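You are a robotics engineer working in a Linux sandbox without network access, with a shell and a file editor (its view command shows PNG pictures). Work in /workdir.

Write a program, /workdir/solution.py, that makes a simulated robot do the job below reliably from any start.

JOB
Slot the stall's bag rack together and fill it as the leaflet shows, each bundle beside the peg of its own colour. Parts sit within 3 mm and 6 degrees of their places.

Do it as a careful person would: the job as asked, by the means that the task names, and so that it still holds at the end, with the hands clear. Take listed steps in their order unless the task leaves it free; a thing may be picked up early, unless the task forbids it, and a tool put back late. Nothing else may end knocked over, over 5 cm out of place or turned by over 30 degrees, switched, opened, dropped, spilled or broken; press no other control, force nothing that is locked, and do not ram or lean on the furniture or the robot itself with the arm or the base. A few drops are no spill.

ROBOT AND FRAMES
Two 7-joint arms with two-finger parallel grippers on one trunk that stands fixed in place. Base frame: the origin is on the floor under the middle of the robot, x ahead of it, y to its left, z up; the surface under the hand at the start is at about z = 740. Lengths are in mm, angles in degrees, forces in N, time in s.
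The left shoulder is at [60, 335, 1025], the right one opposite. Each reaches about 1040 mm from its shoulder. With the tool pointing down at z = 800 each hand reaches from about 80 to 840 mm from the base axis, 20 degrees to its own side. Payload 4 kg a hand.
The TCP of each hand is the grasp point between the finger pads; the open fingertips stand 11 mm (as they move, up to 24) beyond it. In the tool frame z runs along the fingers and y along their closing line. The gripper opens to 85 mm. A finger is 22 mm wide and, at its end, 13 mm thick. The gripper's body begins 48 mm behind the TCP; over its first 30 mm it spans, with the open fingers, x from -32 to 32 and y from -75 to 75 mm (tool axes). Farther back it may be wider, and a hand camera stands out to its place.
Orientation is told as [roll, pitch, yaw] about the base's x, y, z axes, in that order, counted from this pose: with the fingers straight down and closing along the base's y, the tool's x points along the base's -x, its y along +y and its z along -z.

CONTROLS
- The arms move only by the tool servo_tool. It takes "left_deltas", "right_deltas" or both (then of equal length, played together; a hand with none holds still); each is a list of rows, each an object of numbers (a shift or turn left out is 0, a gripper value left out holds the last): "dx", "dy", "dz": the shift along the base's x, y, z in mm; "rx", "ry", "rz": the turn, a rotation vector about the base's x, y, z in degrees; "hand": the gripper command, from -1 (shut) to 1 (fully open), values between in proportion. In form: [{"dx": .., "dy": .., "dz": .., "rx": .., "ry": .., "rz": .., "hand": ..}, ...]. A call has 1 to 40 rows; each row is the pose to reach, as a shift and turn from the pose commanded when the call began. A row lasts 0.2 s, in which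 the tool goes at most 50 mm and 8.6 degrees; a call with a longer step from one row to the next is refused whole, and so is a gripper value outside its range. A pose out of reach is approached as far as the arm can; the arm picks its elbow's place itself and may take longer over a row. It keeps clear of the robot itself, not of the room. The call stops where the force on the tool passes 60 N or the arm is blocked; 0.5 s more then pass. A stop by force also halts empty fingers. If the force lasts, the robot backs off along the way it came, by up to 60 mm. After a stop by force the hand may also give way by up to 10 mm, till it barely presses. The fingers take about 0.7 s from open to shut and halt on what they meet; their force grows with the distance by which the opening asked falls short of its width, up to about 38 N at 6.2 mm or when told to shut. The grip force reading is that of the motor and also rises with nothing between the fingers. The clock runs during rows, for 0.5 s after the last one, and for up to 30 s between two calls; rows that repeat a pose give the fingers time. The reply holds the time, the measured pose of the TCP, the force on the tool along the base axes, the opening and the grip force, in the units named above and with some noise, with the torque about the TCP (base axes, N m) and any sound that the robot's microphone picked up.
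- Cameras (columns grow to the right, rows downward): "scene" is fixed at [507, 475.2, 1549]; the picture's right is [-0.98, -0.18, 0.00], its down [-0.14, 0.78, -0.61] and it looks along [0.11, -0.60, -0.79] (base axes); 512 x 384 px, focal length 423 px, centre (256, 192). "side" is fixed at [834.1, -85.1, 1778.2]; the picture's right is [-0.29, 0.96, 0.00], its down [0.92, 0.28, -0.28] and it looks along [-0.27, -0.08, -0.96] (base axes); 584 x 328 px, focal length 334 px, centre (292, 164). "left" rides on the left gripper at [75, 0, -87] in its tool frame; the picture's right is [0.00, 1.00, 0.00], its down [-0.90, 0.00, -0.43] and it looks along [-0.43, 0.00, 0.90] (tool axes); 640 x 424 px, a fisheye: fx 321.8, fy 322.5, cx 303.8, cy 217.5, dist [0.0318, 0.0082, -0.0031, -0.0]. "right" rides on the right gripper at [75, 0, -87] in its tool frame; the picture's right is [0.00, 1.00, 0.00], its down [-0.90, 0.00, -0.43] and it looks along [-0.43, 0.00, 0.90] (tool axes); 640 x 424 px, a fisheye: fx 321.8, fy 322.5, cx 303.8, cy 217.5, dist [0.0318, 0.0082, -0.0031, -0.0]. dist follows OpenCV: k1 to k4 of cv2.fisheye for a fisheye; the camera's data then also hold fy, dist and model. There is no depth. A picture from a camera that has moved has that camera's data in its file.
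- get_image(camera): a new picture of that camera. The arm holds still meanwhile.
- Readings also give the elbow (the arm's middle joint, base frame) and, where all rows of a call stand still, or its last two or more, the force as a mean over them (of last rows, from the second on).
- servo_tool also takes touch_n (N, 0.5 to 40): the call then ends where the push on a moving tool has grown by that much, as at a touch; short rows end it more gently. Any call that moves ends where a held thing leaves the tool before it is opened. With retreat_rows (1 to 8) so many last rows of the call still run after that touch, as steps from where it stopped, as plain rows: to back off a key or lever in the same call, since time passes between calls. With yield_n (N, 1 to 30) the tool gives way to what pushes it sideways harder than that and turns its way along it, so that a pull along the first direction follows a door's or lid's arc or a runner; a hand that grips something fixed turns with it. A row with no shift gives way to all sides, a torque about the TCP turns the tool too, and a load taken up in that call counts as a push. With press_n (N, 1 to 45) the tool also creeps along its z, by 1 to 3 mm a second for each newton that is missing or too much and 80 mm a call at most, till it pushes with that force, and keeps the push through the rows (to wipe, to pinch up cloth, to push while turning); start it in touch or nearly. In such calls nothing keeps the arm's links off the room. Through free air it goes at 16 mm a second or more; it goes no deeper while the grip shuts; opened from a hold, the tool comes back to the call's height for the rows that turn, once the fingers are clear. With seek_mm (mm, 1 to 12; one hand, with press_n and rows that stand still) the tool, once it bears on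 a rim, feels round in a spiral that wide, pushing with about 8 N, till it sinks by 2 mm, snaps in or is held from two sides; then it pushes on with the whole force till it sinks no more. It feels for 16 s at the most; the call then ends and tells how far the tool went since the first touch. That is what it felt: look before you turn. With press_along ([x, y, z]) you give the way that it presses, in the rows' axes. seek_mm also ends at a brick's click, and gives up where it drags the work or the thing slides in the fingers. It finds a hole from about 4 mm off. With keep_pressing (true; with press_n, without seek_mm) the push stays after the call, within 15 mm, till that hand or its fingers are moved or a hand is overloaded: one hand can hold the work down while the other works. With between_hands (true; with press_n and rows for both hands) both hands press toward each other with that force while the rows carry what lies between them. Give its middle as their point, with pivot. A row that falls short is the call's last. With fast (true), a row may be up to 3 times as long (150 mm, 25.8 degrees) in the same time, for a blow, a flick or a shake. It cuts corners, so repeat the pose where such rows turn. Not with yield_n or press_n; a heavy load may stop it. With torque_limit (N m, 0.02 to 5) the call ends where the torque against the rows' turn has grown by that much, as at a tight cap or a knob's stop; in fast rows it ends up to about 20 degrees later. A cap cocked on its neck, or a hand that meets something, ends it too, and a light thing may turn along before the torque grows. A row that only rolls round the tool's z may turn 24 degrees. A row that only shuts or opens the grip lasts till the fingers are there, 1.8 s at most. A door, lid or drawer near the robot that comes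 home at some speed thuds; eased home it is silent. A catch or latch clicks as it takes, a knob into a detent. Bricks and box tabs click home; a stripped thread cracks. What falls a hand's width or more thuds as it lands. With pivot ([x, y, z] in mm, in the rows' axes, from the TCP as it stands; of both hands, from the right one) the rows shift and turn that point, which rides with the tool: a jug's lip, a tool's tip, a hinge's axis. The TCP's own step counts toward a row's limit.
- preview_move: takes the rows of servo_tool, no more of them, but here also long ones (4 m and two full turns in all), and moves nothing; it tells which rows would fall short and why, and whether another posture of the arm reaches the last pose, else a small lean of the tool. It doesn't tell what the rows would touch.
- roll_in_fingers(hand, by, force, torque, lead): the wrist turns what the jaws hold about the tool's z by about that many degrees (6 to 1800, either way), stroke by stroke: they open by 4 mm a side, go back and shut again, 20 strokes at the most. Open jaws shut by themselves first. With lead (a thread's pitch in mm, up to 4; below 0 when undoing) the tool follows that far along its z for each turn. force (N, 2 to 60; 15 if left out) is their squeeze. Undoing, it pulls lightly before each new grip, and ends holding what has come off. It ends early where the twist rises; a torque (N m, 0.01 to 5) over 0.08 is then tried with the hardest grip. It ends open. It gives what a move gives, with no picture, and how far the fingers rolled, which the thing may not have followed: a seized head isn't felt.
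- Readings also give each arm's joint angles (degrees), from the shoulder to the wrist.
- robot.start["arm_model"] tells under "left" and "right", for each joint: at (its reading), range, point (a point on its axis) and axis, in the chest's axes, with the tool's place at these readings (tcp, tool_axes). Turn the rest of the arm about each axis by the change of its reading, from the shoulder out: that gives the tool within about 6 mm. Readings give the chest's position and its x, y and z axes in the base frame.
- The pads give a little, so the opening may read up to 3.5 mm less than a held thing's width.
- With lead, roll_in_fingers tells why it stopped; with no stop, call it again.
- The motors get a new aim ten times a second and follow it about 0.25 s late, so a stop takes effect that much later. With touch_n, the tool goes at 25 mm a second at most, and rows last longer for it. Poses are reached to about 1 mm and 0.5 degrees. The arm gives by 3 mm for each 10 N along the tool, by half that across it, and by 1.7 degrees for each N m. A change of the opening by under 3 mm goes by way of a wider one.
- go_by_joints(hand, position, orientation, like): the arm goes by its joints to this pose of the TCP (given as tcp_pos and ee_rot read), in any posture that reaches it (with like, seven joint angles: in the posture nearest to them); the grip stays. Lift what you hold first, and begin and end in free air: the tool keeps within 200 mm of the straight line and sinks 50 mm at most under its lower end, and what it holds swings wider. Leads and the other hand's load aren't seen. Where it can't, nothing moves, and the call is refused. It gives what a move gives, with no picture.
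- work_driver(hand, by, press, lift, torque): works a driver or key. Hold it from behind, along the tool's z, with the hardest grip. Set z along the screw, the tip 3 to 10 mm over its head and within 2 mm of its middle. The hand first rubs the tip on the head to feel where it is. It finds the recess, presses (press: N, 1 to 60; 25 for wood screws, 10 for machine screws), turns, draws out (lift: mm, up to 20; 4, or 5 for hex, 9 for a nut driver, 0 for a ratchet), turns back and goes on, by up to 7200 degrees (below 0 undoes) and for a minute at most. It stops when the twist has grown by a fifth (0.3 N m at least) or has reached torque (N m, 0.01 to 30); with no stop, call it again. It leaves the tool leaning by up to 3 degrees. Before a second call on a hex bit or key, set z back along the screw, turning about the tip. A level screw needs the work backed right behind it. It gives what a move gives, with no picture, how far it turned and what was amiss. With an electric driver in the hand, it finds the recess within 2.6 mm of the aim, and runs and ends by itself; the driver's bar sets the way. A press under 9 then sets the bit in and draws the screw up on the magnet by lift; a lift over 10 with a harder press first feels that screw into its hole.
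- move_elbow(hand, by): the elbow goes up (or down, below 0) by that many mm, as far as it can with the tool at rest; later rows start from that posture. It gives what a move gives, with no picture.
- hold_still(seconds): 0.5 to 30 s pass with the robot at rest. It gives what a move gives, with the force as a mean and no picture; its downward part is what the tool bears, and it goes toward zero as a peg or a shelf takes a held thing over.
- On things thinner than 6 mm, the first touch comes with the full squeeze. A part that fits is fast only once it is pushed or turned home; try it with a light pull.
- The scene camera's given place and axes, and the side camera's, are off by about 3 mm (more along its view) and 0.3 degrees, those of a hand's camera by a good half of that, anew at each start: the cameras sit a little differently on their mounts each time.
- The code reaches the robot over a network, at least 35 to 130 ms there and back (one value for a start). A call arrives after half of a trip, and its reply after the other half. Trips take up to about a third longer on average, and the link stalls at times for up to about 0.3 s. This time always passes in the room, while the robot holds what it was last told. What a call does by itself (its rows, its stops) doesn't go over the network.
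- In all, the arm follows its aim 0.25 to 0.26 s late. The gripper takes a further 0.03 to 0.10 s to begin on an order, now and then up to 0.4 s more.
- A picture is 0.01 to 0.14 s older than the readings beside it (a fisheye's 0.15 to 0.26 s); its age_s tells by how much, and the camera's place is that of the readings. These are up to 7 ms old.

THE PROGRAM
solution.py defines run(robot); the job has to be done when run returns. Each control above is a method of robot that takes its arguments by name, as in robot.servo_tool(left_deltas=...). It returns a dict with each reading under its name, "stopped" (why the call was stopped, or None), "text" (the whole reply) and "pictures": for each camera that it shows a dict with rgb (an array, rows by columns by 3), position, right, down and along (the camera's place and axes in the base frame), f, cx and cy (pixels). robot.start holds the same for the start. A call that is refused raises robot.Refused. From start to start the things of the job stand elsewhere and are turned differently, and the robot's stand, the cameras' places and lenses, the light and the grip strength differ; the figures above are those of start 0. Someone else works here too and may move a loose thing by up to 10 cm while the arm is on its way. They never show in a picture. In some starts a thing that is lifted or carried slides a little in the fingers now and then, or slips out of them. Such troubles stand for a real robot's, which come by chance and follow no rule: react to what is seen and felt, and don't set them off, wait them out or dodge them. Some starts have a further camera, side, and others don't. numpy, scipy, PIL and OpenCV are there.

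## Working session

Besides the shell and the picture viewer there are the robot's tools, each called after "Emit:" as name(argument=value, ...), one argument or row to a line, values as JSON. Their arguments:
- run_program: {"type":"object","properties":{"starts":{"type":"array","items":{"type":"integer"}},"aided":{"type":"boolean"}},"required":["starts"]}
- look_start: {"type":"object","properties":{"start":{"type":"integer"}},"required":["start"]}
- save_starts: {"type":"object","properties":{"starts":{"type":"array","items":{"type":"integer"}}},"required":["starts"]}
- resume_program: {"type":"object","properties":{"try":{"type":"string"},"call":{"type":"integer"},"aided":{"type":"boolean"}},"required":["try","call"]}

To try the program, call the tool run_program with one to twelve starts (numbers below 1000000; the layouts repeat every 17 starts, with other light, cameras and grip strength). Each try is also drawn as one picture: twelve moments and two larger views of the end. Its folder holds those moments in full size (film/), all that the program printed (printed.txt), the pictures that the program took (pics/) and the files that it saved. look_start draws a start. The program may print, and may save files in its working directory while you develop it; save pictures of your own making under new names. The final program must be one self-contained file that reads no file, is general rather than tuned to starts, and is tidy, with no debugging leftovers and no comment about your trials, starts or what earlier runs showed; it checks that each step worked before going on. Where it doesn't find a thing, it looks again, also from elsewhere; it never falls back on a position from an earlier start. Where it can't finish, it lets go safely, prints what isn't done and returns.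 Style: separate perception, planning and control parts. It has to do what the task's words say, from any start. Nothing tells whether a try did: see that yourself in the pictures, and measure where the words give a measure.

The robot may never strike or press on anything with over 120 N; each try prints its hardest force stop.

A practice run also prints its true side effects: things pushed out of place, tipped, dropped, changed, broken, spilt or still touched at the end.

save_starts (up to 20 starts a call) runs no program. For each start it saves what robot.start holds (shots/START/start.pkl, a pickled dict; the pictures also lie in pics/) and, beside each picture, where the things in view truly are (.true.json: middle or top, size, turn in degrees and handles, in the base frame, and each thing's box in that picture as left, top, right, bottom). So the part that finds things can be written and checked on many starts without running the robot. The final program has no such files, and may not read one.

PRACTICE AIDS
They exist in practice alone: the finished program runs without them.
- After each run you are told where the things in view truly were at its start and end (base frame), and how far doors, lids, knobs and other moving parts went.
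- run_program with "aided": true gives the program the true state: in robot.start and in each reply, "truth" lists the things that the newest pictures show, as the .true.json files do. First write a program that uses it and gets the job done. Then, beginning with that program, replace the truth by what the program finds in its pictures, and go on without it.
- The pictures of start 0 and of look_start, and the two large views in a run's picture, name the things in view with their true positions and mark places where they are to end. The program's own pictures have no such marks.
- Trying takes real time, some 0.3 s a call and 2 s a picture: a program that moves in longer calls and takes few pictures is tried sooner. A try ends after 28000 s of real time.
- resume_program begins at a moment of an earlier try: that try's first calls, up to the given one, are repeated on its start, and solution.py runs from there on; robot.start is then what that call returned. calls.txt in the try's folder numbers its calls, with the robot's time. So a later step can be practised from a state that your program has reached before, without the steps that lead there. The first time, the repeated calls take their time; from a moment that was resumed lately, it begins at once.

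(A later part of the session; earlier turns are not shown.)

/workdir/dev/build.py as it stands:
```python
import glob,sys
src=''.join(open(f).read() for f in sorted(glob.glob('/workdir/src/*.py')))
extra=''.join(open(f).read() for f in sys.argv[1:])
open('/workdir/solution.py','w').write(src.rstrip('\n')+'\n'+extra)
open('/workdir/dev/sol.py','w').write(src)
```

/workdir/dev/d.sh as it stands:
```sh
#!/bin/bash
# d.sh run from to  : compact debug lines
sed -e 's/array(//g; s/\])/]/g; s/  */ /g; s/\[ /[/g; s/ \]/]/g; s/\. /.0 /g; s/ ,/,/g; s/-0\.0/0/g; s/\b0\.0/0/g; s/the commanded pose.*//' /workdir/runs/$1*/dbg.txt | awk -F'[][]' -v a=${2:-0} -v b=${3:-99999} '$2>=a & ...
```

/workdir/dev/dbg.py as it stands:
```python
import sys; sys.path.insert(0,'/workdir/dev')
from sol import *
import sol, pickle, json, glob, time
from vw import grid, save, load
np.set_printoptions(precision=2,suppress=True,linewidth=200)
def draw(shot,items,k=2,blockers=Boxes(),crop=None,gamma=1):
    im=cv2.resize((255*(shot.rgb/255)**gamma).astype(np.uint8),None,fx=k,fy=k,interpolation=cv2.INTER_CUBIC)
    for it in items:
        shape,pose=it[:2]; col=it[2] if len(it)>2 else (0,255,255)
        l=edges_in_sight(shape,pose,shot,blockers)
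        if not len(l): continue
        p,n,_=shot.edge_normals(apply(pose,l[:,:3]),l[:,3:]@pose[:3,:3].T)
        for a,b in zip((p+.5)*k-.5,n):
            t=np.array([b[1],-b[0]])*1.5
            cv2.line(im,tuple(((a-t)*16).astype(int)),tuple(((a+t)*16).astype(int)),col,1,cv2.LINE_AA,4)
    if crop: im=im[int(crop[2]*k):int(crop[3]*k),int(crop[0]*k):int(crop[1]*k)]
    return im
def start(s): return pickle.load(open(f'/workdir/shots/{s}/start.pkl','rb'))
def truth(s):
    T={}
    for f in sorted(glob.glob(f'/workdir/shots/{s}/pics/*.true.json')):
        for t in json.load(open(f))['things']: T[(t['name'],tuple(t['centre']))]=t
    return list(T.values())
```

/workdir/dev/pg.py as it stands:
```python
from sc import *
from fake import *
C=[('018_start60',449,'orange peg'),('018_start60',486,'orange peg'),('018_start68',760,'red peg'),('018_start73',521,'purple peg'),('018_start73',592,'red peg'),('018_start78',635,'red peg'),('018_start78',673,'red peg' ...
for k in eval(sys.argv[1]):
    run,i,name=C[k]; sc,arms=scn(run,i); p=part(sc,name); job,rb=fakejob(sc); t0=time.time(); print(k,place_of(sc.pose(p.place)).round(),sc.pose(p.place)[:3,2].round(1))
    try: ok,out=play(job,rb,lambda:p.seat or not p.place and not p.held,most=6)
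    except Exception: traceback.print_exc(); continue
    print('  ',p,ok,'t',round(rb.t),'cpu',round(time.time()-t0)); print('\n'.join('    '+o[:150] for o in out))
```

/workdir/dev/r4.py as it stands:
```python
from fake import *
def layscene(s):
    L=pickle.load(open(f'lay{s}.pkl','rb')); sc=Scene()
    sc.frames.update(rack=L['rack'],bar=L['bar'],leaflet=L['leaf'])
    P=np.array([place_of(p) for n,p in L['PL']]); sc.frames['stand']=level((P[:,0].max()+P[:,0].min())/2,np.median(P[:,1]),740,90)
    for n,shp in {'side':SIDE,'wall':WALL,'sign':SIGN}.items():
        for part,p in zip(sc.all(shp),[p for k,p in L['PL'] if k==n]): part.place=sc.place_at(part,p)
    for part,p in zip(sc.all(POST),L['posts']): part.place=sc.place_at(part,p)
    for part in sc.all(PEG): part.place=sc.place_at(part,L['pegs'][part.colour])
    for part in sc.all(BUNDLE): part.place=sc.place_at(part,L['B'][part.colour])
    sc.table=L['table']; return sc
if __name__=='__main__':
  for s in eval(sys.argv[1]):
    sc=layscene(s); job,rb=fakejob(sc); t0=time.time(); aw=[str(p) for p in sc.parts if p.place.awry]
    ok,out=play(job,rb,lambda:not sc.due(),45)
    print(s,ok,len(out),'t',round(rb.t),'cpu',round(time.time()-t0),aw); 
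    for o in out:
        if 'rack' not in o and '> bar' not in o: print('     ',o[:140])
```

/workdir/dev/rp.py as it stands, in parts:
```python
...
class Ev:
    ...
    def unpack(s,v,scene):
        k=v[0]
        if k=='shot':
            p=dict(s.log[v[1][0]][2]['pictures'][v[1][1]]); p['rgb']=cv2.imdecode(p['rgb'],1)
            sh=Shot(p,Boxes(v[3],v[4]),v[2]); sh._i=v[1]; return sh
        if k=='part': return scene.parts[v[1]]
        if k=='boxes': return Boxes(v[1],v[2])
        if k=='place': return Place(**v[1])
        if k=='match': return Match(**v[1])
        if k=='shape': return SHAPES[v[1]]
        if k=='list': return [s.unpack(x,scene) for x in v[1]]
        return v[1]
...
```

```bash
cd /workdir; cat src/45_observe.py; cat src/60_control.py; cat dev/wrap.py
```

```text
class Observer:
    """Keeps the scene in step with what the pictures show."""

    def __init__(self, scene):
        self.scene = scene

    def refit(self, name, shots, spans=(6.0,), support=0.3):
        """Fit a fixture near its known pose; tells whether it is there."""
        scene = self.scene
        model, blockers = scene.model(name), scene.boxes([name, *scene.fast(name)])
        if match := best_of([settle(model, scene.frames[name], shots, blockers, span) for span in spans], support, 40):
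            scene.frames[name] = match.pose
        return match is not None

    def find_rack(self, shots):
        """Look for the base, and for the leaflet behind it; tells whether the base's place is known."""
        frames = self.scene.frames
        if not ('rack' in frames and self.refit('rack', shots, (6.0, 16.0), 0.6)) and (match := find_base(shots, WORKSPACE)):
            frames['rack'] = match.pose
        if 'rack' in frames and 'leaflet' not in frames and (match := find_leaflet(shots, frames['rack'])):
            frames['leaflet'] = match.pose
        return 'rack' in frames

    def tie(self, shots):
        """The shots with their cameras moved a little, so that they agree with all that is known of the table."""
        tied = []
        for shot in shots:
            model = assembly([(shape, inv(shot.pose) @ pose) for shape, pose in self.scene.things()])
            guess = sweep(model, shot.pose, [shot], (0, 0, 0, 0.6, 0.6, 0), (1, 1, 1, 0.2, 0.2, 1))
            match = fit(model, guess, [shot], np.array([1, 1, 1, 0.2, 0.2, 0.2]), reaches=(3, 2, 1.5), prior=shot.pose)
            tied.append(shot.moved(shot.pose @ inv(match.pose)) if match.holds(0.4, 60) else shot)
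        return tied

    def recheck(self, shots):
        """See which of the loose things are still in their places."""
        scene = self.scene
        for name in ('bar', 'stand'):
            if name in scene.frames and not self.refit(name, shots, (6.0, 16.0)):
                scene.forget(name)
        loose = [part for part in scene.parts if part.place and (not part.seat or part.shape in (POST, SIGN))]
        for part in [part for part in loose if not self.confirm(part, shots)]:
            scene.lose(part)

    def find_missing(self, shots):
        """Look for what has no place, standing as it would: the plates to the left of the rack, the bar to its right."""
        scene = self.scene
        x, y, _ = place_of(scene.middle())
        for part in scene.missing(BUNDLE):
            match = find_upright_bundle(part.colour, shots, WORKSPACE, scene.boxes())
            if match and (part.last is None or match.holds(0.6)):
                part.place = scene.place_at(part, match.pose)
        if 'bar' not in scene.frames and (match := find_bar(shots, (x - 280, x + 400, y - 560, y - 100), scene.boxes())):
            scene.frames['bar'] = match.pose
        if 'bar' in scene.frames:
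            self.find_posts(shots)
        self.find_plates(shots, (x - 280, x + 300, y + 100, y + 460))
        for part in scene.missing(PEG):
            if (match := self.locate_fallen(part, shots)) and match.holds(0.65, 40):
                part.place = scene.place_at(part, match.pose)

    def locate_fallen(self, part, shots):
        """The best match for a part in any pose, however poor; None if nothing speaks for one."""
        scene = self.scene
        if part.shape is PEG:
            return find_peg(part.colour, shots, WORKSPACE, scene.boxes(), scene.lookalikes(part), part.last is not None)
        underside = BASE, shift(z=-BASE_HEIGHT) @ scene.frames['rack']
        return find_in_any_pose(part.shape, part.colour, shots, assembly([*scene.things([part]), underside]))

    def find_fallen(self, part, shots, closer):
        """Look for a part in any pose, given closer shots of a likely spot; it may even have dropped into its seat."""
        scene = self.scene
        match = self.locate_fallen(part, shots + closer)
        if match and match.holds(0.58 if part.shape is PEG else 0.66, 40):
            part.place = scene.place_at(part, match.pose)
            for seat in scene.open_seats(part) if part in scene.due() else ():
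                if distance(scene.pose(seat), match.pose) < 6 and match.pose[2, 2] > 0.99:
                    self.check_place(part, seat, shots + closer)
        return match

    def find_posts(self, shots):
        scene = self.scene
        for place in scene.vacant([Place('bar', post_in_bar(np.eye(4), x), SOCKET_DEPTH) for x in BAR_POSTS]):
            for part in scene.missing(POST)[:1]:
                if settle(POST, scene.pose(place), shots, scene.boxes(), 4.0).holds(0.4 if part.last is None else 0.65):
                    part.place = place
                    self.refit('bar', shots)

    def find_plates(self, shots, area):
        scene, found = self.scene, []
        for shape in (SIDE, SIGN, WALL):
            stored = [scene.pose(part.place) for part in scene.plates() if part.place and not part.seat]
            yaws = yaw_of(stored[0]) + np.arange(-4.0, 5.0) if stored else np.arange(0, 180, 2.0)
            if parts := [part for part in scene.missing(shape) if part.last is None]:
                blockers = scene.boxes(['stand'])
                for part, match in zip(parts, find_stored_plates(shape, parts[0].colour, len(parts), shots, area,
                                                                 blockers, yaws)):
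                    part.place = Place('table', match.pose)
                    found.append(part)
        if found and 'stand' not in scene.frames:
            first = scene.pose(found[0].place)
            x, y, _ = apply(inv(first), [place_of(scene.pose(part.place)) for part in found]).T
            middle = apply(first, (np.median(x), (y.min() + y.max()) / 2, 0))
            scene.frames['stand'] = level(*middle[:2], TABLE, yaw_of(first))
            self.refit('stand', shots, (6.0, 24.0))
        for part in found:
            part.place = scene.place_at(part, scene.pose(part.place))

    def match_part(self, part, pose, shots, slack, span=5.0):
        """Fit a part that rests near a pose; span widens the search along its loose freedoms first."""
        blockers = self.scene.boxes([part])
        if part.shape is PEG:
            return match_peg(part.colour, pose, shots, slack, blockers, self.scene.lookalikes(part))
        spans = np.where(slack >= 2, span * np.array([1, 1, 1, 0.6, 0.6, 0.6]), 0.0)
        guess = sweep(part.shape, pose, shots, spans, np.maximum(spans / 6, 0.5), blockers)
        return best_of([fit(part.shape, guess, shots, slack, blockers, (3, 2, 1.5))], 0.4)

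    def confirm(self, part, shots):
        """Refine the place of a part that should be at rest where it was last seen; tells whether it may be there."""
        scene = self.scene
        pose, guesses, span = scene.pose(part.place), [np.eye(4)], 5.0
        if part.place.awry:
            slack, span = np.array([2, 2, 2, 1, 1, 1]), 3.0
        elif part.shape is PEG:
            slack = np.array([4, 4, 0.5, 0, 0, 0]) if abs(pose[2, 2]) > 0.95 else np.array([0.7, 4, 4, 15, 1, 0])
        elif part.shape is POST:
            slack = np.array([3, 3, 0.5, 0.5, 0.5, 1.5])
        elif part.shape is BUNDLE:
            slack = np.array([4, 3, 0.5, 0.3, 0.3, 2])
        else:
            slack, foot = np.array([4, 3, 0.5, 1.5, 0.3, 2]), shift(z=8 - part.shape.size[2] / 2)
            guesses += [foot @ turn(X, lean) @ inv(foot) for lean in (-10, -5, 5, 10) if len(shots) > 1]
        matches = [self.match_part(part, pose @ guess, shots, slack, span) for guess in guesses]
        match = best_of([match for match in matches if match], 0.55 if part.place.awry and len(shots) > 1 else 0.4)
        print('   confirm', part, match and (round(match.support, 2), match.count, untwist(inv(pose) @ match.pose).round(1)))  # DBG
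        if match and not part.seat:
            part.place = scene.place_at(part, match.pose)
        return match is not None or not (part.place.awry and len(shots) > 1 or self.in_sight(part, pose, shots))

    def in_sight(self, part, pose, shots):
        blockers = self.scene.boxes([part])
        return any(len(edges_in_sight(part.shape, pose, shot, blockers))
                   > 0.35 * len(part.shape.edges(apply(inv(pose), shot.eye))) for shot in shots)

    def check_place(self, part, place, shots, support=0.4):
        """Measure a part at a place; it counts as seated only if it sits as it should. Tells whether it is there."""
        scene = self.scene
        meant = scene.pose(place)
        match = self.match_part(part, meant, shots, np.array([3, 1.9, 1.9, 1.9, 1.9, 1.9]))
        if match is None or match.support < support:
            return False
        if part.last is not None and part.shape in (SIDE, POST, SIGN):
            match.pose = match.pose @ way_round(part.shape, match.pose, shots, scene.boxes([part]), -3 if part.shape is POST else 5)
        error = untwist(inv(meant) @ match.pose)
        print('   verify', part, round(match.support, 2), match.count, error.round(1))  # DBG
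        if length(error[:3]) > (4.5 if part.shape in (BUNDLE, PEG) else 3.5) or length(error[3:]) > 5:
            part.place, part.seat = scene.place_at(part, match.pose), None
            print('OFF', part, error.round(1))  # DBG
        else:
            part.place = place
            part.seat = place if any(distance(scene.pose(seat), meant) < 1 for seat in seats_for(part)) else None
        return True

    def register(self, name, shots, held):
        """Tie shots to a fixture: the first one gives its pose, and the others' cameras are moved to agree.

        Returns the shots that can be used, or nothing if the first one shows that the fixture is not in its place.
        """
        scene = self.scene
        model, frame, blockers = scene.model(name), scene.frames[name], scene.boxes([name, *scene.fast(name)]) + held
        matches = []
        for shot in shots:
            guess = sweep(model, frame, [shot], (4, 4, 0, 0, 0, 0.6), (0.8, 0.8, 1, 1, 1, 0.3), blockers)
            matches.append(fit(model, guess, [shot], np.array([3, 3, 1, 0.25, 0.25, 0.5]), blockers, (3, 2, 1.5)))
        print('   register', [(round(m.support, 2), m.count, untwist(inv(frame) @ m.pose)[[0, 1, 2, 5]].round(1)) for m in matches])  # DBG
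        if matches[0].count < 25:
            return shots
        if not matches[0].holds(0.35):
            return []
        seen = matches[0].pose
        scene.frames[name] = level(*place_of(seen), yaw_of(seen))
        return [shot.moved(seen @ inv(match.pose)) for shot, match in zip(shots, matches) if match.holds(0.35, 25)]

    def examine(self, part, tool, grip, shots):
        """The pose in the tool frame of a part that may have swung between the pads, whichever way round it is held."""
        shape, blockers = part.shape, self.scene.boxes([part])
        if shape is not PEG:
            pads, closing = shift(z=PAD_DEPTH), grip[:3, abs(grip[1, :3]).argmax()]
            squared = turn(swing(closing, np.sign(closing[1]) * Y))
            guesses = np.array([pads @ turn(Y, degrees) @ lean @ inv(pads) @ grip
                                for degrees in sorted(range(-44, 45, 2), key=abs) for lean in (np.eye(4), squared)])
            scores = edge_scores(shape, tool @ guesses, shots, blockers) - 0.04 * np.linspace(0, 1, len(guesses))
            matches = ways_round(shape, tool @ guesses[scores.argmax()], shots, blockers)
            print('   examine', part, scores.argmax(), *[(round(m.support, 2), m.count, untwist(inv(tool @ grip @ f) @ m.pose).round(1)) for m, f in zip(matches, shape.flips)])  # DBG
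            match, flip = max(zip(matches, shape.flips), key=lambda pair: pair[0].support)
            if match.holds(0.45, 30):
                pose = match.pose @ inv(flip)
                grip = inv(tool) @ pose @ way_round(shape, pose, shots, blockers, 1.5)
        if shape is BUNDLE and grip[2, 2] > 0:
            grip = grip @ turn(X, 180)
        return grip

    def in_hand(self, part, tool, grip, shots):
        """The held part's pose in the tool frame, or None if it can't be made out.

        Between the pads it can only slide and pivot; it is taken to have done so only if that fits clearly better.
        """
        def slid_along(freedoms):
            sinking = freedoms[:3] * -pose[2, :3]
            guesses = [sweep(shape, pose @ shift(*sunk * sinking), shots, freedoms * 8, np.ones(6), blockers, pads)
                       for sunk in ((0,) if shape is PEG else (0, 14, 28))]
            return max((fit(shape, guess, shots, np.where(freedoms, 3.0, 0.25), blockers, (3, 2, 1.5)) for guess in guesses),
                       key=lambda match: match.support * (match.count > 0.6 * firm.count))

        shape, pose, blockers = part.shape, tool @ grip, self.scene.boxes([part])
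        free, pads = sliding_freedoms(grip), apply(inv(grip), PAD_DEPTH * Z)
        firm = fit(shape, pose, shots, np.where(free, (0.8, 0.8, 0.8, 0.3, 0.3, 0.3), 0.25), blockers, (3, 2, 1.5))
        slid = slid_along(free)
        if shape is PEG and angle(slid.pose[:3, 2], pose[:3, 2]) < 6.5:        # too little to tell on so short a thing
            slid = slid_along(free & (np.arange(6) < 3))
        gain = slid.support - firm.support
        match = best_of([slid if gain > 0.1 and gain * firm.count > 8 else firm], 0.4)
        print('   in hand', part, firm.count, *[(round(m.support, 2), untwist(inv(pose) @ m.pose)[free].round(1)) for m in (firm, slid)], 'SLID' if match is slid else '')  # DBG
        return match and inv(tool) @ match.pose


# ======================================================================================================
# Control
# ======================================================================================================

class Setback(Exception):
    """A step did not work out; the job plans anew."""


class Lost(Setback):
    """Something is not where it was thought to be; the job looks over the table before it plans anew."""


class Hand:
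    """One hand: its readings, its camera, what it holds and its basic moves."""

    def __init__(self, robot, side):
        self.robot, self.side, self.readings = robot, side, robot.start
        self.arm = Arm(side, robot.start['arm_model'][side], np.array(robot.start['chest position']))
        self.mount = CAMERA_MOUNT
        self.other = None
        self.part = None
        self.grip = np.eye(4)         # the held part's pose in the tool frame
        self.span = 0.0               # the held part's width between the pads
        self.pose = self.measured()   # the tool's pose, as a blend of what was commanded and what was read
        self.gain = 1.0               # the share of the last reading in that blend

    def reading(self, name):
        return np.array(self.readings[f'{self.side}_{name}'], float)

    def measured(self):
        roll, pitch, yaw = self.reading('ee_rot')
        return shift(*self.reading('tcp_pos')) @ turn(Z, yaw) @ turn(Y, pitch) @ turn(X, roll) @ DOWN

    @property
    def width(self):
        return float(self.reading('width'))

    @property
    def spin(self):
        return -self.arm.sign * self.reading('joint angles')[6]

    def holds(self, span, spare=np.inf):
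        """Whether the opening fits something of this width between the pads."""
        return span > 0 and -min(3.5, 0.6 * span) < self.width - span < spare

    def take(self, part, grasp, span, pose):
        """Note that the pads have closed on a part, which they square up, from a pose in which it was last seen."""
        grip = inv(grasp)
        self.part, self.span = part, span
        self.grip = grip @ twist(sliding_freedoms(grip) * untwist(grasp @ inv(self.pose) @ pose))
        part.place, part.seat, part.held = None, None, True

    def load(self):
        """The held part in the tool frame."""
        return self.part.shape.boxes.at(self.grip) if self.part else Boxes()

    def body(self, width=None):
        return gripper_boxes(width or self.width) + self.load()

    def boxes(self):
        """The room that the hand and its arm take up."""
        elbow, wrist = self.reading('elbow'), apply(self.pose, -self.arm.hand * Z)
        return (gripper_boxes(self.width).at(self.pose) + Boxes.bar(wrist, elbow, 45)
                + Boxes.bar(elbow, self.arm.shoulder, 50))

    def shot_of(self, picture):
        return Shot(picture, self.boxes().grown(1.0) + self.other.boxes(), self.pose @ self.mount)

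    def look(self):
        return self.shot_of(self.robot.get_image(camera=self.side)['pictures'][self.side])

    def servo(self, poses, opening=None, **options):
        """Play poses as the rows of one call; tells whether the hand got to the last of them."""
        start, rows = self.pose, []
        for pose in poses:
            six = np.r_[place_of(pose) - place_of(start), untwist(pose @ inv(start))[3:]]
            rows.append(dict(zip(('dx', 'dy', 'dz', 'rx', 'ry', 'rz'), np.round(six, 3).tolist())))
            if opening is not None:
                rows[-1]['hand'] = float(np.clip(opening / 42.5 - 1, -1, 1))
        self.readings = self.other.readings = self.robot.servo_tool(**{f'{self.side}_deltas': rows}, **options)
        missed = untwist(inv(poses[-1]) @ self.measured())
        if self.readings['stopped'] or length(missed[:3]) > 5: print('   servo', self.side, missed.round(1), self.reading('wrist_force'), (self.readings['stopped'] or '')[:90])  # DBG
        free = not self.readings['stopped'] and 'press_n' not in options
        arrived = free and length(missed[:3]) < 7 and length(missed[3:]) < 3
        doubt = self.gain + 0.05 + 1.7 * min(distance(start, poses[-1]) / 80, 1)
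        self.gain = doubt / (doubt + 1) if arrived else 1.0
        self.pose = poses[-1] @ twist(self.gain * missed)
        return arrived

    @property
    def wound_up(self):
        """Whether the shoulder is turned the other way round, where its first joint soon runs out of range."""
        first, second = self.reading('joint angles')[:2]
        return abs(first) > 95 or second < -30

    def swing_to(self, goal):
        """Go to a pose by the joints, and take the usual posture there."""
        self.readings = self.other.readings = self.robot.go_by_joints(
            hand=self.side, position=place_of(goal).tolist(), like=[-15, 15, 0, 95, 0, 70, 0],
            orientation=Rotation.from_matrix((goal @ DOWN)[:3, :3]).as_euler('xyz', degrees=True).tolist())
        self.pose, self.gain = self.measured(), 1.0
        print('   unwound', self.side, self.reading('joint angles'), self.readings['stopped'])  # DBG

    def follow(self, legs, opening=None, mm=40.0, degrees=7.0, **options):
        """Follow finely sampled paths one after the other, coming to rest between them."""
        rows, last = [], self.pose
        for leg in legs:
            if distance(last, leg[-1]) > 0.05 or turned_between(np.array([last, *leg])).sum() > 0.05:
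                rows += [*resample(np.array([last, *leg]), mm, degrees), leg[-1]]
                last = leg[-1]
        rows = np.array([*rows, last])
        turned = turned_between(np.array([self.pose, *rows])).cumsum()
        calls = np.maximum(np.arange(len(rows)) // 40, 0) if turned[-1] < 150 else (turned // 140).astype(int)
        parts = [piece for call in np.unique(calls)
                 for piece in np.array_split(rows[calls == call], (np.sum(calls == call) + 39) // 40)]
        return all(self.servo(piece, opening, **options) for piece in parts)

    def glide(self, goal, **options):
        """Go straight to a pose nearby."""
        return self.follow([self.arm.pulled_in(line(self.pose, goal))], **options)

    def feel(self, goal, force, mm=5.0):
        """Go straight to a pose, gently, unless something pushes back with this force."""
        return self.glide(goal, mm=mm, degrees=2.0, touch_n=force)

    def rise(self, by, force=15.0):
        return self.feel(shift(z=by) @ self.pose, force)

    def advance(self, by, force=15.0, mm=5.0):
        """Go along the fingers, or back if by is negative."""
        return self.feel(self.pose @ shift(z=by), force, mm)

    def seek(self, radius):
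        """Feel round on a rim for the way in, and push down."""
        self.servo([self.pose] * 3, press_n=11.0, press_along=[0, 0, -1], seek_mm=radius)

    def open(self, width):
        self.servo([self.pose] * 2, width)

    def shut(self):
        self.open(0.0)


import pickle, traceback, time
np.set_printoptions(precision=2, suppress=True, linewidth=200)
_run = run
EVENTS = []; CAP = [1400]
def _pack(v, scene):
    if isinstance(v, Shot): return ('shot', v._i, v.pose, v.robot_boxes.poses, v.robot_boxes.halves)
    if isinstance(v, Part): return ('part', scene.parts.index(v))
    if isinstance(v, Boxes): return ('boxes', v.poses, v.halves)
    if isinstance(v, Place): return ('place', dict(v.__dict__))
    if isinstance(v, Match): return ('match', dict(v.__dict__))
    if isinstance(v, Shape): return ('shape', v.name)
    if isinstance(v, list): return ('list', [_pack(x, scene) for x in v])
    return ('raw', copy.deepcopy(v))
def _snap(scene):
    return dict(frames=dict(scene.frames), parts=[(_pack(p.place, scene), _pack(p.seat, scene), p.held) for p in scene.parts], last=[p.last for p in scene.parts])
def _spy(index):
    init = Shot.__init__
    def shot_init(self, picture, *a, **k):
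        init(self, picture, *a, **k); self._i = picture.get('_i')
    Shot.__init__ = shot_init
    depth = [0]
    for name, f in list(vars(Observer).items()):
        if callable(f) and not name.startswith('_'):
            def g(self, *a, _f=f, _n=name, **k):
                e = None
                if depth[0] == 0:
                    e = dict(i=index(), name=_n, args=[_pack(x, self.scene) for x in a], kw={n: _pack(x, self.scene) for n, x in k.items()}, scene=_snap(self.scene))
                    EVENTS.append(e)
                depth[0] += 1
                try: r = _f(self, *a, **k)
                finally: depth[0] -= 1
                if e: e['after'] = _snap(self.scene)
                return r
            setattr(Observer, name, g)
class Recorder:
    def __init__(s, robot):
        s._r = robot; s.start = robot.start; s.Refused = robot.Refused; s.log = []; s.n = 0; s.f = open('log00.pkl', 'wb'); s._add(('start', {}, s._slim(robot.start)))
    def _add(s, e):
        pickle.dump(e, s.f); s.f.flush(); s.log.append(None)
        if s.f.tell() > 30e6: s.n += 1; s.f = open('log%02d.pkl' % s.n, 'wb')
    def _slim(s, rep):
        for k, p in (rep.get('pictures') or {}).items(): p['_i'] = (len(s.log), k)
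        rep = dict(rep)
        if rep.get('pictures'):
            rep['pictures'] = {k: dict(p, rgb=cv2.imencode('.png', np.asarray(p['rgb'], np.uint8), [cv2.IMWRITE_PNG_COMPRESSION, 1])[1]) for k, p in rep['pictures'].items()}
        return rep
    def __getattr__(s, name):
        def call(**kw):
            if len(s.log) > CAP[0]: CAP[0] += 40; raise RuntimeError('STOP')
            rep = getattr(s._r, name)(**kw)
            s._add((name, kw, s._slim(rep)))
            return rep
        return call
def run(robot):
    import builtins
    rec = Recorder(robot); out = open('dbg.txt', 'w')
    _spy(lambda: len(rec.log) - 1)
    def pr(*a, **k):
        builtins.print('[%d]' % (len(rec.log) - 1), *a, file=out, flush=True)
        if not str(a[0]).startswith(('  ', 'MOVE', 'missing')): builtins.print(*a)
    globals()['print'] = pr
    t0 = time.time()
    try:
        _run(rec)
    except Exception:
        pr('CRASH', traceback.format_exc()[-900:])
    finally:
        pr('real', round(time.time() - t0), 'cpu', round(time.process_time()), 'calls', len(rec.log))
        pickle.dump(EVENTS, open('events.pkl', 'wb'))
```

```bash
cd /workdir/dev; sed -i "s/if k=='place': return Place(\*\*v\[1\])/if k=='place': return Place(**{a:b for a,b in v[1].items() if a!='snug'})/" rp.py; grep -n "snug" *.py | grep -v "^sol" | head; cd ..; python3 dev/build.py dev/wrap.py; cd dev; export OMP_NUM_THREADS=1; (timeout 560 python3 r4.py "[7,8,0,1,2,3,4,5]" > /tmp/r4a.txt 2>&1 &) ; timeout 560 python3 r4.py "[10,16,6,9,11,12,13,14,15]" > /tmp/r4b.txt 2>&1; cat /tmp/r4a.txt /tmp/r4b.txt
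```

```text
rp.py:91:        if k=='place': return Place(**{a:b for a,b in v[1].items() if a!='snug'})
7 True 23 t 798 cpu 179 []
      red bundle right w34 c8 pad[ 0  0 38] z[ 0.  0. -1.] y[0. 1. 0.] lean 0 o46 -> table[ 700. -480.  792.]
      purple peg right w19 c10 pad[2 0 5] z[-1.  0. -0.] y[0. 1. 0.] lean 0 o32
      purple peg left w8 c53 pad[  3   0 -27] z[-0.9  0.   0.5] y[0. 1. 0.] OFFER [ 437.  -15. 1044.] z[-0.2  0.9 -0.3] take z[ 0.4 -0.2 -0.9]
      post right w16 c2 pad[ 0  0 42] z[ 0.  0. -1.] y[-1.  0.  0.] lean 0 o36 -> table[ 750. -380.  810.]
8 True 18 t 639 cpu 38 []
0 True 18 t 668 cpu 39 []
1 True 22 t 734 cpu 63 []
      purple bundle right w34 c3 pad[40  0 32] z[ 0.  0. -1.] y[0. 1. 0.] lean 0 o54 -> table[ 760. -380.  792.]
      orange peg right w19 c10 pad[2 0 5] z[-1.  0. -0.] y[0. 1. 0.] lean 0 o26
      orange peg left w8 c52 pad[ -3   0 -27] z[0.9 0.  0.5] y[0. 1. 0.] OFFER [590. -18. 991.] z[ 0.2  0.7 -0.7] take z[ 0.3 -0.7 -0.6]
2 True 18 t 609 cpu 28 []
3 True 18 t 624 cpu 37 []
4 True 29 t 942 cpu 136 []
      red bundle right w34 c1 pad[ 0  0 32] z[ 0.  0. -1.] y[0. 1. 0.] lean 0 o46 -> table[ 730. -410.  792.]
      orange bundle left w34 c0 pad[ 0  0 32] z[ 0.  0. -1.] y[0. 1. 0.] lean 0 o68 -> table[580. 470. 792.]
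      purple peg right w8 c10 pad[  2   0 -24] z[-1.  0. -0.] y[0. 1. 0.] lean 0 o26
      green peg right w0 c108 pad[-3  0 -4] z[ 1.  0. -0.] y[-0. -1. -0.] lean 0 o28
        SETBACK the green peg had to be laid down
      green peg right w8 c10 pad[  2   0 -24] z[-1.  0. -0.] y[0. 1. 0.] lean 0 o26
      green bundle right w34 c14 pad[ 0 -1 32] z[ 0.  -0.4 -0.9] y[ 0.   0.9 -0.4] lean 21 o68
      green bundle right w34 c0 pad[ 0 -1 32] z[ 0.  -0.4 -0.9] y[ 0.   0.9 -0.4] -> table[ 580. -240.  792.]
5 True 18 t 606 cpu 31 []
```

```bash
cd /workdir/dev; export OMP_NUM_THREADS=1; (timeout 570 python3 -u r4.py "[10,6,9,11]" > /tmp/r4a.txt 2>&1 &) ; timeout 570 python3 -u r4.py "[16,12,13,14,15]" > /tmp/r4b.txt 2>&1; cat /tmp/r4a.txt /tmp/r4b.txt
```

```text
10 True 26 t 915 cpu 165 []
      red bundle left w34 c0 pad[ 0  0 32] z[ 0.  0. -1.] y[0. 1. 0.] lean 0 o68 -> table[520. 470. 792.]
      orange bundle right w34 c0 pad[ 0  0 32] z[ 0.  0. -1.] y[0. 1. 0.] lean 0 o68 -> table[ 610. -420.  792.]
      red peg right w8 c7 pad[  3   0 -27] z[-0.9  0.   0.5] y[0. 1. 0.] lean 13 o26
      purple peg left w19 c52 pad[-2  0  1] z[ 1.  0. -0.] y[0. 1. 0.] lean 0 o26
      purple peg right w8 c66 pad[  0   0 -27] z[0. 0. 1.] y[0. 1. 0.] OFFER [ 520.   21. 1052.] z[-0.  -0.7 -0.7] take z[-0.   0.7 -0.7]
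6 True 25 t 808 cpu 97 []
      purple peg right w0 c108 pad[-3  0 -1] z[ 1.  0. -0.] y[-0.  1. -0.] lean 0 o28
        SETBACK the purple peg had to be laid down
      purple peg right w19 c14 pad[-2  0  5] z[ 1.  0. -0.] y[0. 1. 0.] lean 0 o32
      purple peg left w8 c52 pad[ -3   0 -27] z[0.9 0.  0.5] y[0. 1. 0.] OFFER [ 588.  -18. 1054.] z[-0.   0.7 -0.7] take z[ 0.1 -0.7 -0.7]
      side left w6 c2 pad[ 0  0 22] z[ 0.  0. -1.] y[0. 1. 0.] lean 0 o24
      side left w6 c10 pad[50  0 31] z[-0.4  0.  -0.9] y[-0. -1.  0.] lean 25 o24
9 True 20 t 694 cpu 26 []
      green bundle right w34 c12 pad[ 0 -1 32] z[ 0.  -0.4 -0.9] y[ 0.   0.9 -0.4] lean 21 o68
      green bundle right w34 c0 pad[ 0 -1 32] z[ 0.  -0.4 -0.9] y[ 0.   0.9 -0.4] -> table[ 740. -290.  792.]
11 True 23 t 733 cpu 40 []
      red peg right w0 c109 pad[-3  0 -6] z[ 1.  0. -0.] y[-0. -1. -0.] lean 0 o28
        SETBACK the red peg had to be laid down
      red peg right w19 c12 pad[2 0 5] z[-1.  0. -0.] y[0. 1. 0.] lean 0 o32
      red peg left w8 c52 pad[ -3   0 -27] z[0.9 0.  0.5] y[0. 1. 0.] OFFER [590. -18. 991.] z[ 0.2  0.7 -0.7] take z[ 0.3 -0.7 -0.6]
16 True 26 t 822 cpu 107 []
      red bundle right w34 c6 pad[ 0  0 38] z[ 0.  0. -1.] y[0. 1. 0.] lean 0 o54 -> table[ 610. -480.  792.]
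      orange bundle right w34 c0 pad[ 0  0 32] z[ 0.  0. -1.] y[0. 1. 0.] lean 0 o68 -> table[ 500. -410.  792.]
      orange peg right w0 c111 pad[-3  0 -4] z[ 1. -0. -0.] y[ 0. -1.  0.] lean 0 o28
        SETBACK the orange peg had to be laid down
      orange peg right w19 c10 pad[2 0 5] z[-1.  0. -0.] y[0. 1. 0.] lean 0 o32
      orange peg left w8 c54 pad[ -3   0 -27] z[0.9 0.  0.5] y[0. 1. 0.] OFFER [590. -18. 991.] z[ 0.2  0.7 -0.7] take z[ 0.3 -0.7 -0.6]
12 True 24 t 787 cpu 180 []
      purple peg right w19 c12 pad[2 0 5] z[-1.  0. -0.] y[0. 1. 0.] lean 0 o26
      purple peg left w8 c53 pad[  3   0 -27] z[-0.9  0.   0.5] y[0. 1. 0.] OFFER [ 437.  -15. 1044.] z[-0.2  0.9 -0.3] take z[ 0.4 -0.2 -0.9]
      red peg right w19 c14 pad[-4  0  2] z[1.  0.  0.3] y[0. 1. 0.] lean 15 o32
      red peg left w8 c68 pad[ -2   0 -27] z[0.5 0.  0.9] y[0. 1. 0.] OFFER [598. -20. 989.] z[-0.1  0.8 -0.6] take z[-0.1 -0.8 -0.6]
13 True 19 t 658 cpu 35 []
      post right w16 c0 pad[ 0  0 42] z[ 0.  0. -1.] y[-1.  0.  0.] lean 0 o36 -> table[ 590. -360.  810.]
14 True 26 t 866 cpu 215 []
      red peg right w19 c11 pad[2 0 5] z[-1.  0. -0.] y[0. 1. 0.] lean 11 o32
      red peg left w8 c52 pad[  3   0 -27] z[-0.9  0.   0.5] y[0. 1. 0.] OFFER [ 437.  -15. 1044.] z[-0.2  0.9 -0.3] take z[ 0.4 -0.2 -0.9]
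      purple peg right w0 c107 pad[-3  0 -3] z[ 1. -0.  0.] y[-0. -1.  0.] lean 0 o28
        SETBACK the purple peg had to be laid down
      purple peg right w19 c10 pad[2 0 5] z[-1.  0. -0.] y[0. 1. 0.] lean 0 o32
      purple peg left w8 c53 pad[  3   0 -27] z[-0.9  0.   0.5] y[0. 1. 0.] OFFER [ 437.  -15. 1044.] z[-0.2  0.9 -0.3] take z[ 0.4 -0.2 -0.9]
```

```bash
cd /workdir/dev; export OMP_NUM_THREADS=1; sed -i "s/if 'rack' not in o and '> bar' not in o: print/if len(sys.argv)>2 or 'rack' not in o and '> bar' not in o: print/" r4.py; (timeout 570 python3 -u r4.py "[6]" all > /tmp/r4a.txt 2>&1 &) ; timeout 570 python3 -u r4.py "[13,15]" all > /tmp/r4b.txt 2>&1; sleep 20; cat /tmp/r4a.txt /tmp/r4b.txt | cut -c1-130
```

```text
6 True 25 t 808 cpu 129 []
      purple peg right w0 c108 pad[-3  0 -1] z[ 1.  0. -0.] y[-0.  1. -0.] lean 0 o28
        SETBACK the purple peg had to be laid down
      purple peg right w19 c14 pad[-2  0  5] z[ 1.  0. -0.] y[0. 1. 0.] lean 0 o32
      purple peg left w8 c52 pad[ -3   0 -27] z[0.9 0.  0.5] y[0. 1. 0.] OFFER [ 588.  -18. 1054.] z[-0.   0.7 -0.7] take z[ 0.1 -
      purple peg right w19 c25 pad[0 0 4] z[ 0.  0. -1.] y[0. 1. 0.] OFFER [599.  26. 995.] z[-0.1 -0.9 -0.5] take z[-0.1  0.9 -0.
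      side left w6 c2 pad[ 0  0 22] z[ 0.  0. -1.] y[0. 1. 0.] lean 0 o24
      side left w6 c0 pad[ 0  0 22] z[-0.  0. -1.] y[-0.  1. -0.] -> rack[-88.   0.  20.]
      side left w6 c10 pad[50  0 31] z[-0.4  0.  -0.9] y[-0. -1.  0.] lean 25 o24
      side right w6 c26 pad[-24   0   8] z[ 0.2  0.  -1. ] y[0. 1. 0.] OFFER [ 597.   41. 1011.] z[ 0.2 -0.4 -0.9] take z[ 0.2  0.
      wall right w6 c11 pad[-22   0  24] z[ 0.2  0.  -1. ] y[0. 1. 0.] lean 10 o30 -> rack[ 0. 96. 32.]
      wall left w6 c7 pad[-22   0   6] z[ 0.2  0.  -1. ] y[0. 1. 0.] lean 10 o30 -> rack[ 0. 48. 32.]
      wall left w6 c7 pad[-22   0  24] z[ 0.  0. -1.] y[0. 1. 0.] lean 0 o30 -> rack[ 0.  0. 32.]
      wall left w6 c8 pad[-22   0  24] z[ 0.  0. -1.] y[0. 1. 0.] lean 0 o30 -> rack[  0. -48.  32.]
      wall left w6 c6 pad[0 0 6] z[ 0.  0. -1.] y[0. 1. 0.] lean 0 o30 -> rack[  0. -96.  32.]
      green peg right w19 c3 pad[0 0 5] z[ 0.2  0.  -1. ] y[0. 1. 0.] lean 10 o32 -> rack[122.  24.  10.]
      purple peg right w19 c4 pad[0 0 5] z[-0.2  0.  -1. ] y[0. 1. 0.] lean 10 o32 -> rack[122. -24.  10.]
      orange peg right w19 c4 pad[0 0 5] z[ 0.2  0.  -1. ] y[0. 1. 0.] lean 10 o32 -> rack[122. -72.  10.]
      red peg right w19 c4 pad[0 0 5] z[ 0.2  0.  -1. ] y[0. 1. 0.] lean 10 o32 -> rack[122.  72.  10.]
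      post right w16 c2 pad[ 0 -1 42] z[-0.  -0.3 -0.9] y[-1.  0.  0.] lean 20 o36 -> rack[-60. 132.  56.]
      post right w16 c1 pad[ 0  0 42] z[-0.  -0.2 -1. ] y[-1.  0.  0.] lean 10 o36 -> rack[ 60. 132.  56.]
      sign left w4 c19 pad[-19   0  24] z[ 0.6  0.  -0.8] y[0. 1. 0.] lean 40 o30 -> rack[  0. 132. 123.]
      red bundle right w34 c23 pad[ 0  0 32] z[ 0.  0. -1.] y[0. 1. 0.] lean 0 o68 -> rack[ 0. 72. 52.]
      green bundle right w34 c23 pad[ 1  0 32] z[-0.4  0.  -0.9] y[0. 1. 0.] lean 24 o68 -> rack[ 0. 24. 52.]
      purple bundle right w34 c19 pad[ 0  0 32] z[ 0.  0. -1.] y[0. 1. 0.] lean 0 o68 -> rack[  0. -24.  52.]
      orange bundle right w34 c19 pad[ 0  0 32] z[ 0.  0. -1.] y[0. 1. 0.] lean 0 o68 -> rack[  0. -72.  52.]
13 True 19 t 658 cpu 70 []
      side left w6 c6 pad[-24   0  23] z[ 0.  0. -1.] y[0. 1. 0.] lean 0 o30 -> rack[88.  0. 20.]
      side right w6 c18 pad[-23   0  26] z[ 0.3  0.  -0.9] y[0. 1. 0.] lean 20 o30 -> rack[-88.   0.  20.]
      wall left w6 c9 pad[-22   0  24] z[ 0.2  0.  -1. ] y[0. 1. 0.] lean 10 o30 -> rack[  0. -96.  32.]
      wall left w6 c7 pad[-22   0  24] z[ 0.  0. -1.] y[0. 1. 0.] lean 0 o30 -> rack[  0. -48.  32.]
      wall left w6 c8 pad[-22   0  24] z[ 0.  0. -1.] y[0. 1. 0.] lean 0 o30 -> rack[ 0.  0. 32.]
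      wall left w6 c8 pad[-22   0  24] z[ 0.  0. -1.] y[0. 1. 0.] lean 0 o30 -> rack[ 0. 48. 32.]
      wall left w6 c7 pad[-22   0   6] z[ 0.2  0.  -1. ] y[0. 1. 0.] lean 10 o30 -> rack[ 0. 96. 32.]
      green peg right w19 c5 pad[-4  0  4] z[ 0.1  0.  -1. ] y[0. 1. 0.] lean 5 o32 -> rack[122.  24.  10.]
      red peg right w19 c5 pad[-4  0  4] z[ 0.1  0.  -1. ] y[0. 1. 0.] lean 5 o32 -> rack[122.  72.  10.]
      orange peg right w19 c7 pad[4 0 4] z[-0.1  0.  -1. ] y[0. 1. 0.] lean 5 o32 -> rack[122. -72.  10.]
      post right w16 c0 pad[ 0  0 42] z[ 0.  0. -1.] y[-1.  0.  0.] lean 0 o36 -> table[ 590. -360.  810.]
      purple peg right w19 c5 pad[-4  0  4] z[ 0.1  0.  -1. ] y[0. 1. 0.] lean 5 o32 -> rack[122. -24.  10.]
      post right w16 c0 pad[ 0  0 42] z[ 0.  0. -1.] y[-1.  0.  0.] lean 0 o36 -> rack[-60. 132.  56.]
      post right w16 c0 pad[ 0  0 42] z[ 0.  0. -1.] y[0. 1. 0.] lean 0 o36 -> rack[ 60. 132.  56.]
      sign left w4 c2 pad[-20   0   9] z[ 0.  0. -1.] y[0. 1. 0.] lean 0 o30 -> rack[  0. 132. 123.]
      red bundle right w34 c22 pad[ 0  0 38] z[ 0.  0. -1.] y[0. 1. 0.] lean 0 o46 -> rack[ 0. 72. 52.]
      green bundle right w34 c20 pad[20  0 32] z[ 0.  0. -1.] y[0. 1. 0.] lean 0 o54 -> rack[ 0. 24. 52.]
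      purple bundle right w34 c19 pad[ 0  0 32] z[ 0.  0. -1.] y[0. 1. 0.] lean 0 o54 -> rack[  0. -24.  52.]
      orange bundle right w34 c19 pad[ 0  0 32] z[ 0.  0. -1.] y[0. 1. 0.] lean 0 o54 -> rack[  0. -72.  52.]
15 True 20 t 703 cpu 60 []
      side left w6 c8 pad[-24   0  26] z[-0.2  0.  -1. ] y[0. 1. 0.] lean 10 o30 -> rack[88.  0. 20.]
      side left w6 c8 pad[-24   0  26] z[ 0.  0. -1.] y[0. 1. 0.] lean 0 o30 -> rack[-88.   0.  20.]
      wall left w6 c11 pad[-22   0  24] z[ 0.2  0.  -1. ] y[0. 1. 0.] lean 10 o30 -> rack[ 0. 96. 32.]
      wall left w6 c5 pad[-22   0   6] z[ 0.  0. -1.] y[0. 1. 0.] lean 0 o30 -> rack[ 0. 48. 32.]
      wall left w6 c7 pad[-22   0  24] z[ 0.  0. -1.] y[0. 1. 0.] lean 0 o30 -> rack[ 0.  0. 32.]
      wall left w6 c7 pad[-22   0  24] z[ 0.  0. -1.] y[0. 1. 0.] lean 0 o22 -> rack[  0. -48.  32.]
      wall left w6 c5 pad[-22   0   6] z[ 0.  0. -1.] y[0. 1. 0.] lean 0 o30 -> rack[  0. -96.  32.]
      green peg right w19 c3 pad[0 0 5] z[ 0.2  0.  -1. ] y[0. 1. 0.] lean 10 o32 -> rack[122.  24.  10.]
      purple peg right w19 c4 pad[0 0 5] z[ 0.2  0.  -1. ] y[0. 1. 0.] lean 10 o32 -> rack[122. -24.  10.]
      orange peg right w19 c4 pad[0 0 5] z[ 0.2  0.  -1. ] y[0. 1. 0.] lean 10 o32 -> rack[122. -72.  10.]
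      red peg right w19 c7 pad[4 0 4] z[ 0.  0. -1.] y[0. 1. 0.] lean 0 o32 -> rack[122.  72.  10.]
      post right w16 c5 pad[ 0 -1 42] z[-0.  -0.5 -0.9] y[-1.  0.  0.] lean 30 o28 -> rack[-60. 132.  56.]
      post right w16 c2 pad[ 0 -1 42] z[-0.  -0.3 -0.9] y[-1.  0.  0.] lean 20 o36 -> rack[ 60. 132.  56.]
      sign left w4 c20 pad[-21   0  24] z[-0.6  0.  -0.8] y[0. 1. 0.] lean 40 o30 -> rack[  0. 132. 123.]
      red bundle right w34 c29 pad[ 1  0 32] z[-0.4  0.  -0.9] y[0. 1. 0.] lean 24 o46 -> rack[ 0. 72. 52.]
      green bundle right w34 c12 pad[ 0  0 32] z[ 0.  -0.2 -1. ] y[ 0.   1.  -0.2] lean 12 o68
      green bundle right w34 c0 pad[ 0  0 32] z[ 0.  -0.2 -1. ] y[ 0.   1.  -0.2] -> table[ 770. -340.  792.]
      green bundle right w34 c25 pad[-1  0 32] z[ 0.2  0.  -1. ] y[0. 1. 0.] lean 12 o54 -> rack[ 0. 24. 52.]
      purple bundle right w34 c20 pad[ 0  0 32] z[ 0.  0. -1.] y[0. 1. 0.] lean 0 o68 -> rack[  0. -24.  52.]
      orange bundle right w34 c19 pad[ 0  0 32] z[ 0.  0. -1.] y[0. 1. 0.] lean 0 o68 -> rack[  0. -72.  52.]
```

```bash
cd /workdir/dev; export OMP_NUM_THREADS=1; (timeout 400 python3 -u pg.py "range(8)" > /tmp/pg.txt 2>&1 &); grep -n "def match_peg" -A32 ../src/35_find.py; cat sc.py; W=150 ./d.sh 019_start101 | grep -n -i "peg" | tail -40
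```

```text
295:def match_peg(colour, pose, shots, slack, blockers, lookalikes):
296-    """Fit a peg that should rest near a pose, but may have fallen over there; None if its colour is not seen."""
297-    view = PegView(colour, place_of(pose), shots, blockers, lookalikes)
298-    blob = view.fit(pose, np.r_[abs(pose[:3, :3]) @ slack[:3], slack[3:5]])
299-    if not blob.holds(0.6, 20):
300-        return None
301-    outline = max((fit(PEG, guess, shots, slack, blockers, prior=pose) for guess in (pose, blob.pose)),
302-                  key=lambda match: match.support)
303-    if outline.support < 0.85:
304-        rival = resting_peg(colour, place_of(blob.pose), shots, blockers, lookalikes, False)
305-        if rival.support > blob.support - 0.01 and angle(rival.pose[:3, 2], pose[:3, 2]) > 20:
306-            edges = fit(PEG, rival.pose, shots, np.array([1.5, 1.5, 1.5, 3, 3, 0]), blockers, (3, 2, 1.5))
307-            if edges.holds(outline.support + 0.1, 20):
308-                return edges
309-    return best_of([outline], 0.55) or blob
from nr import *
from rp import *
def scn(run,i):
    e=[e for e in evs(run) if e['i']<=i and 'after' in e][-1]
    sc=Ev(None,e,run).scene('after'); sc.table=layscene(int(run.split('start')[1])%17).table
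    for p in sc.parts:
        if p.seat and p.seat.frame!='rack': p.seat=None
    am=eval(open('arm_model0.txt').read())
    return sc,[Arm(s,am[s],np.array([0,0,1025.])) for s in('left','right')]
def part(sc,name,k=-1):
    return [p for p in sc.parts if str(p)==name and not p.seat][k]
def pics(run,idx,k=1,gamma=.8):
    log=rawlog(run); out=[]
    for i in idx:
        im=np.uint8(255*(pic(log,i)['rgb']/255.)**gamma); im=cv2.resize(im,None,fx=k,fy=k); cv2.putText(im,str(i),(5,20),0,.7,(255,255,0),2); out.append(im)
    return out
277:[434] confirm orange peg (0.97, 37, [-2.0, -1.0, -0.1, 0, 0, 0.])
278:[437] confirm orange peg (0.96, 26, [0.9, -0.4, 0, 0, 0, 0.])
281:[446] in hand orange peg 58 (0.74, [0, -0.2, 0.]) (0.75, [-0.1, 0, 5.1]) 
284:[449] in hand orange peg 55 (0.75, [-0.1, 0.5, 0.]) (0.72, [-0.5, 1.0, 2.2]) 
289:[453] in hand orange peg 24 (0.62, [0.1, 0, 0.]) (0.62, [0.1, 0, 0.1]) 
293:[458] verify orange peg 0.98 50 [-0.1 -0.2 -1.1 -0.1 0.1 -0.]
294:[458] MOVE purple peg right pick ('rack', [122.0, -24.0, 10.0], 0) pad [0 0 5.] [-0.2 0 -1.] 10 t 1021.0
295:[460] confirm purple peg (0.8, 20, [1.2, -0.7, 0, 0, 0, 0.])
296:[463] confirm purple peg (0.68, 22, [-0.4, 0.5, 0, 0, 0, 0.])
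299:[473] in hand purple peg 55 (0.18, [-0.1, 0, -0.]) (0.43, [-3.5, 3.3, 7.]) SLID
302:[476] in hand purple peg 57 (0.42, [0, 0.1, -0.]) (0.44, [-1.7, 2.5, -5.7]) 
305:[479] in hand purple peg 37 (0.38, [0.1, 0.1, -0.]) (0.45, [-3.7, 5.7, -7.5]) 
310:[483] in hand purple peg 10 (0.5, [0., 0., 0.]) (0.5, [0.7, -1.0, 2.]) 
314:[488] verify purple peg 0.91 93 [4.0 2.3 0.9 0.2 -0.1 0.]
315:[488] OFF purple peg [4.0 2.3 0.9 0.2 -0.1 0.]
316:[488] Setback: the purple peg does not sit right
317:[488] MOVE purple peg right pick ('rack', [122.0, -24.0, 10.0], 0) pad [0 0 5.] [0.2 0 -1.] 12 t 1073.3
318:[491] confirm purple peg (0.7, 37, [0.3, 1.0, 0, 0, 0, 0.])
319:[494] confirm purple peg (0.59, 39, [1.1, 0.1, 0, 0, 0, 0.])
322:[503] in hand purple peg 54 (0.24, [-0.3, -0.5, -0.]) (0.38, [1.3, -1.9, -1.6]) 
325:[506] in hand purple peg 33 (0.42, [-0.2, -0.3, -0.]) (0.39, [2.3, -2.2, 7.9]) 
330:[510] in hand purple peg 22 (0.59, [0, -0.1, -0.]) (0.5, [0.2, -0.3, -7.6]) 
334:[515] verify purple peg 0.64 39 [2.4 0 0.4 0.4 0.2 -0.]
335:[515] MOVE green peg right pick None pad [-3.0 -1.0 -4.] [1.0 0 -0.] 110 t 1115.4
336:[518] confirm green peg (0.8, 45, [0.1, 0.5, 0.4, -1.2, 0, -0.])
340:[529] Setback: the green peg had to be laid down
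349:[553] MOVE green peg right pick None pad [2.0 0 5.] [-1.0 0 -0.] 11 t 1204.4
350:[555] confirm green peg (0.82, 50, [0.2, 0.6, -0.9, 2.9, 0, 0.])
354:[565] MOVE green peg left pick offer None pad [-3.0 0 -27.] [0.9 0 0.5] 55 t 1254.8
355:[572] in hand green peg 72 (0.62, [0.1, -0.1, 0.]) (0.65, [-0.3, -0.3, -2.5]) 
357:[581] MOVE green peg right pick offer ('rack', [122.0, 24.0, 10.0], 0) pad [0 0 5.] [-0.2 0 -1.] 28 t 1290.7
358:[586] in hand green peg 38 (0.55, [0.4, 0, -0.]) (0.65, [1.9, -0.3, 3.9]) 
361:[597] in hand green peg 51 (0.69, [1.0, 0, -0.1]) (0.76, [0.2, 1.6, -3.2]) 
364:[600] in hand green peg 31 (0.84, [0.1, 0, -0.]) (0.84, [0, 0.2, -0.9]) 
369:[604] in hand green peg 8 (1.0, [-0.1, -0.1, -0.]) (1.0, [0, -0.2, -0.1]) 
373:[609] verify green peg 0.95 21 [-0.5 0.2 -0.5 -0.1 -0.1 -0.]
530:[828] verify red peg 0.94 77 [-0.8 0 0.1 -0.3 0.2 0.]
531:[828] verify green peg 1.0 38 [0.1 0.5 -1.2 -0.1 -0.1 -0.]
532:[828] verify purple peg 0.85 194 [1.4 -0.3 0.1 1.2 -1.6 0.]
533:[828] verify orange peg 0.98 46 [-1.2 -0.1 -0.8 -0.3 0.2 -0.]
```

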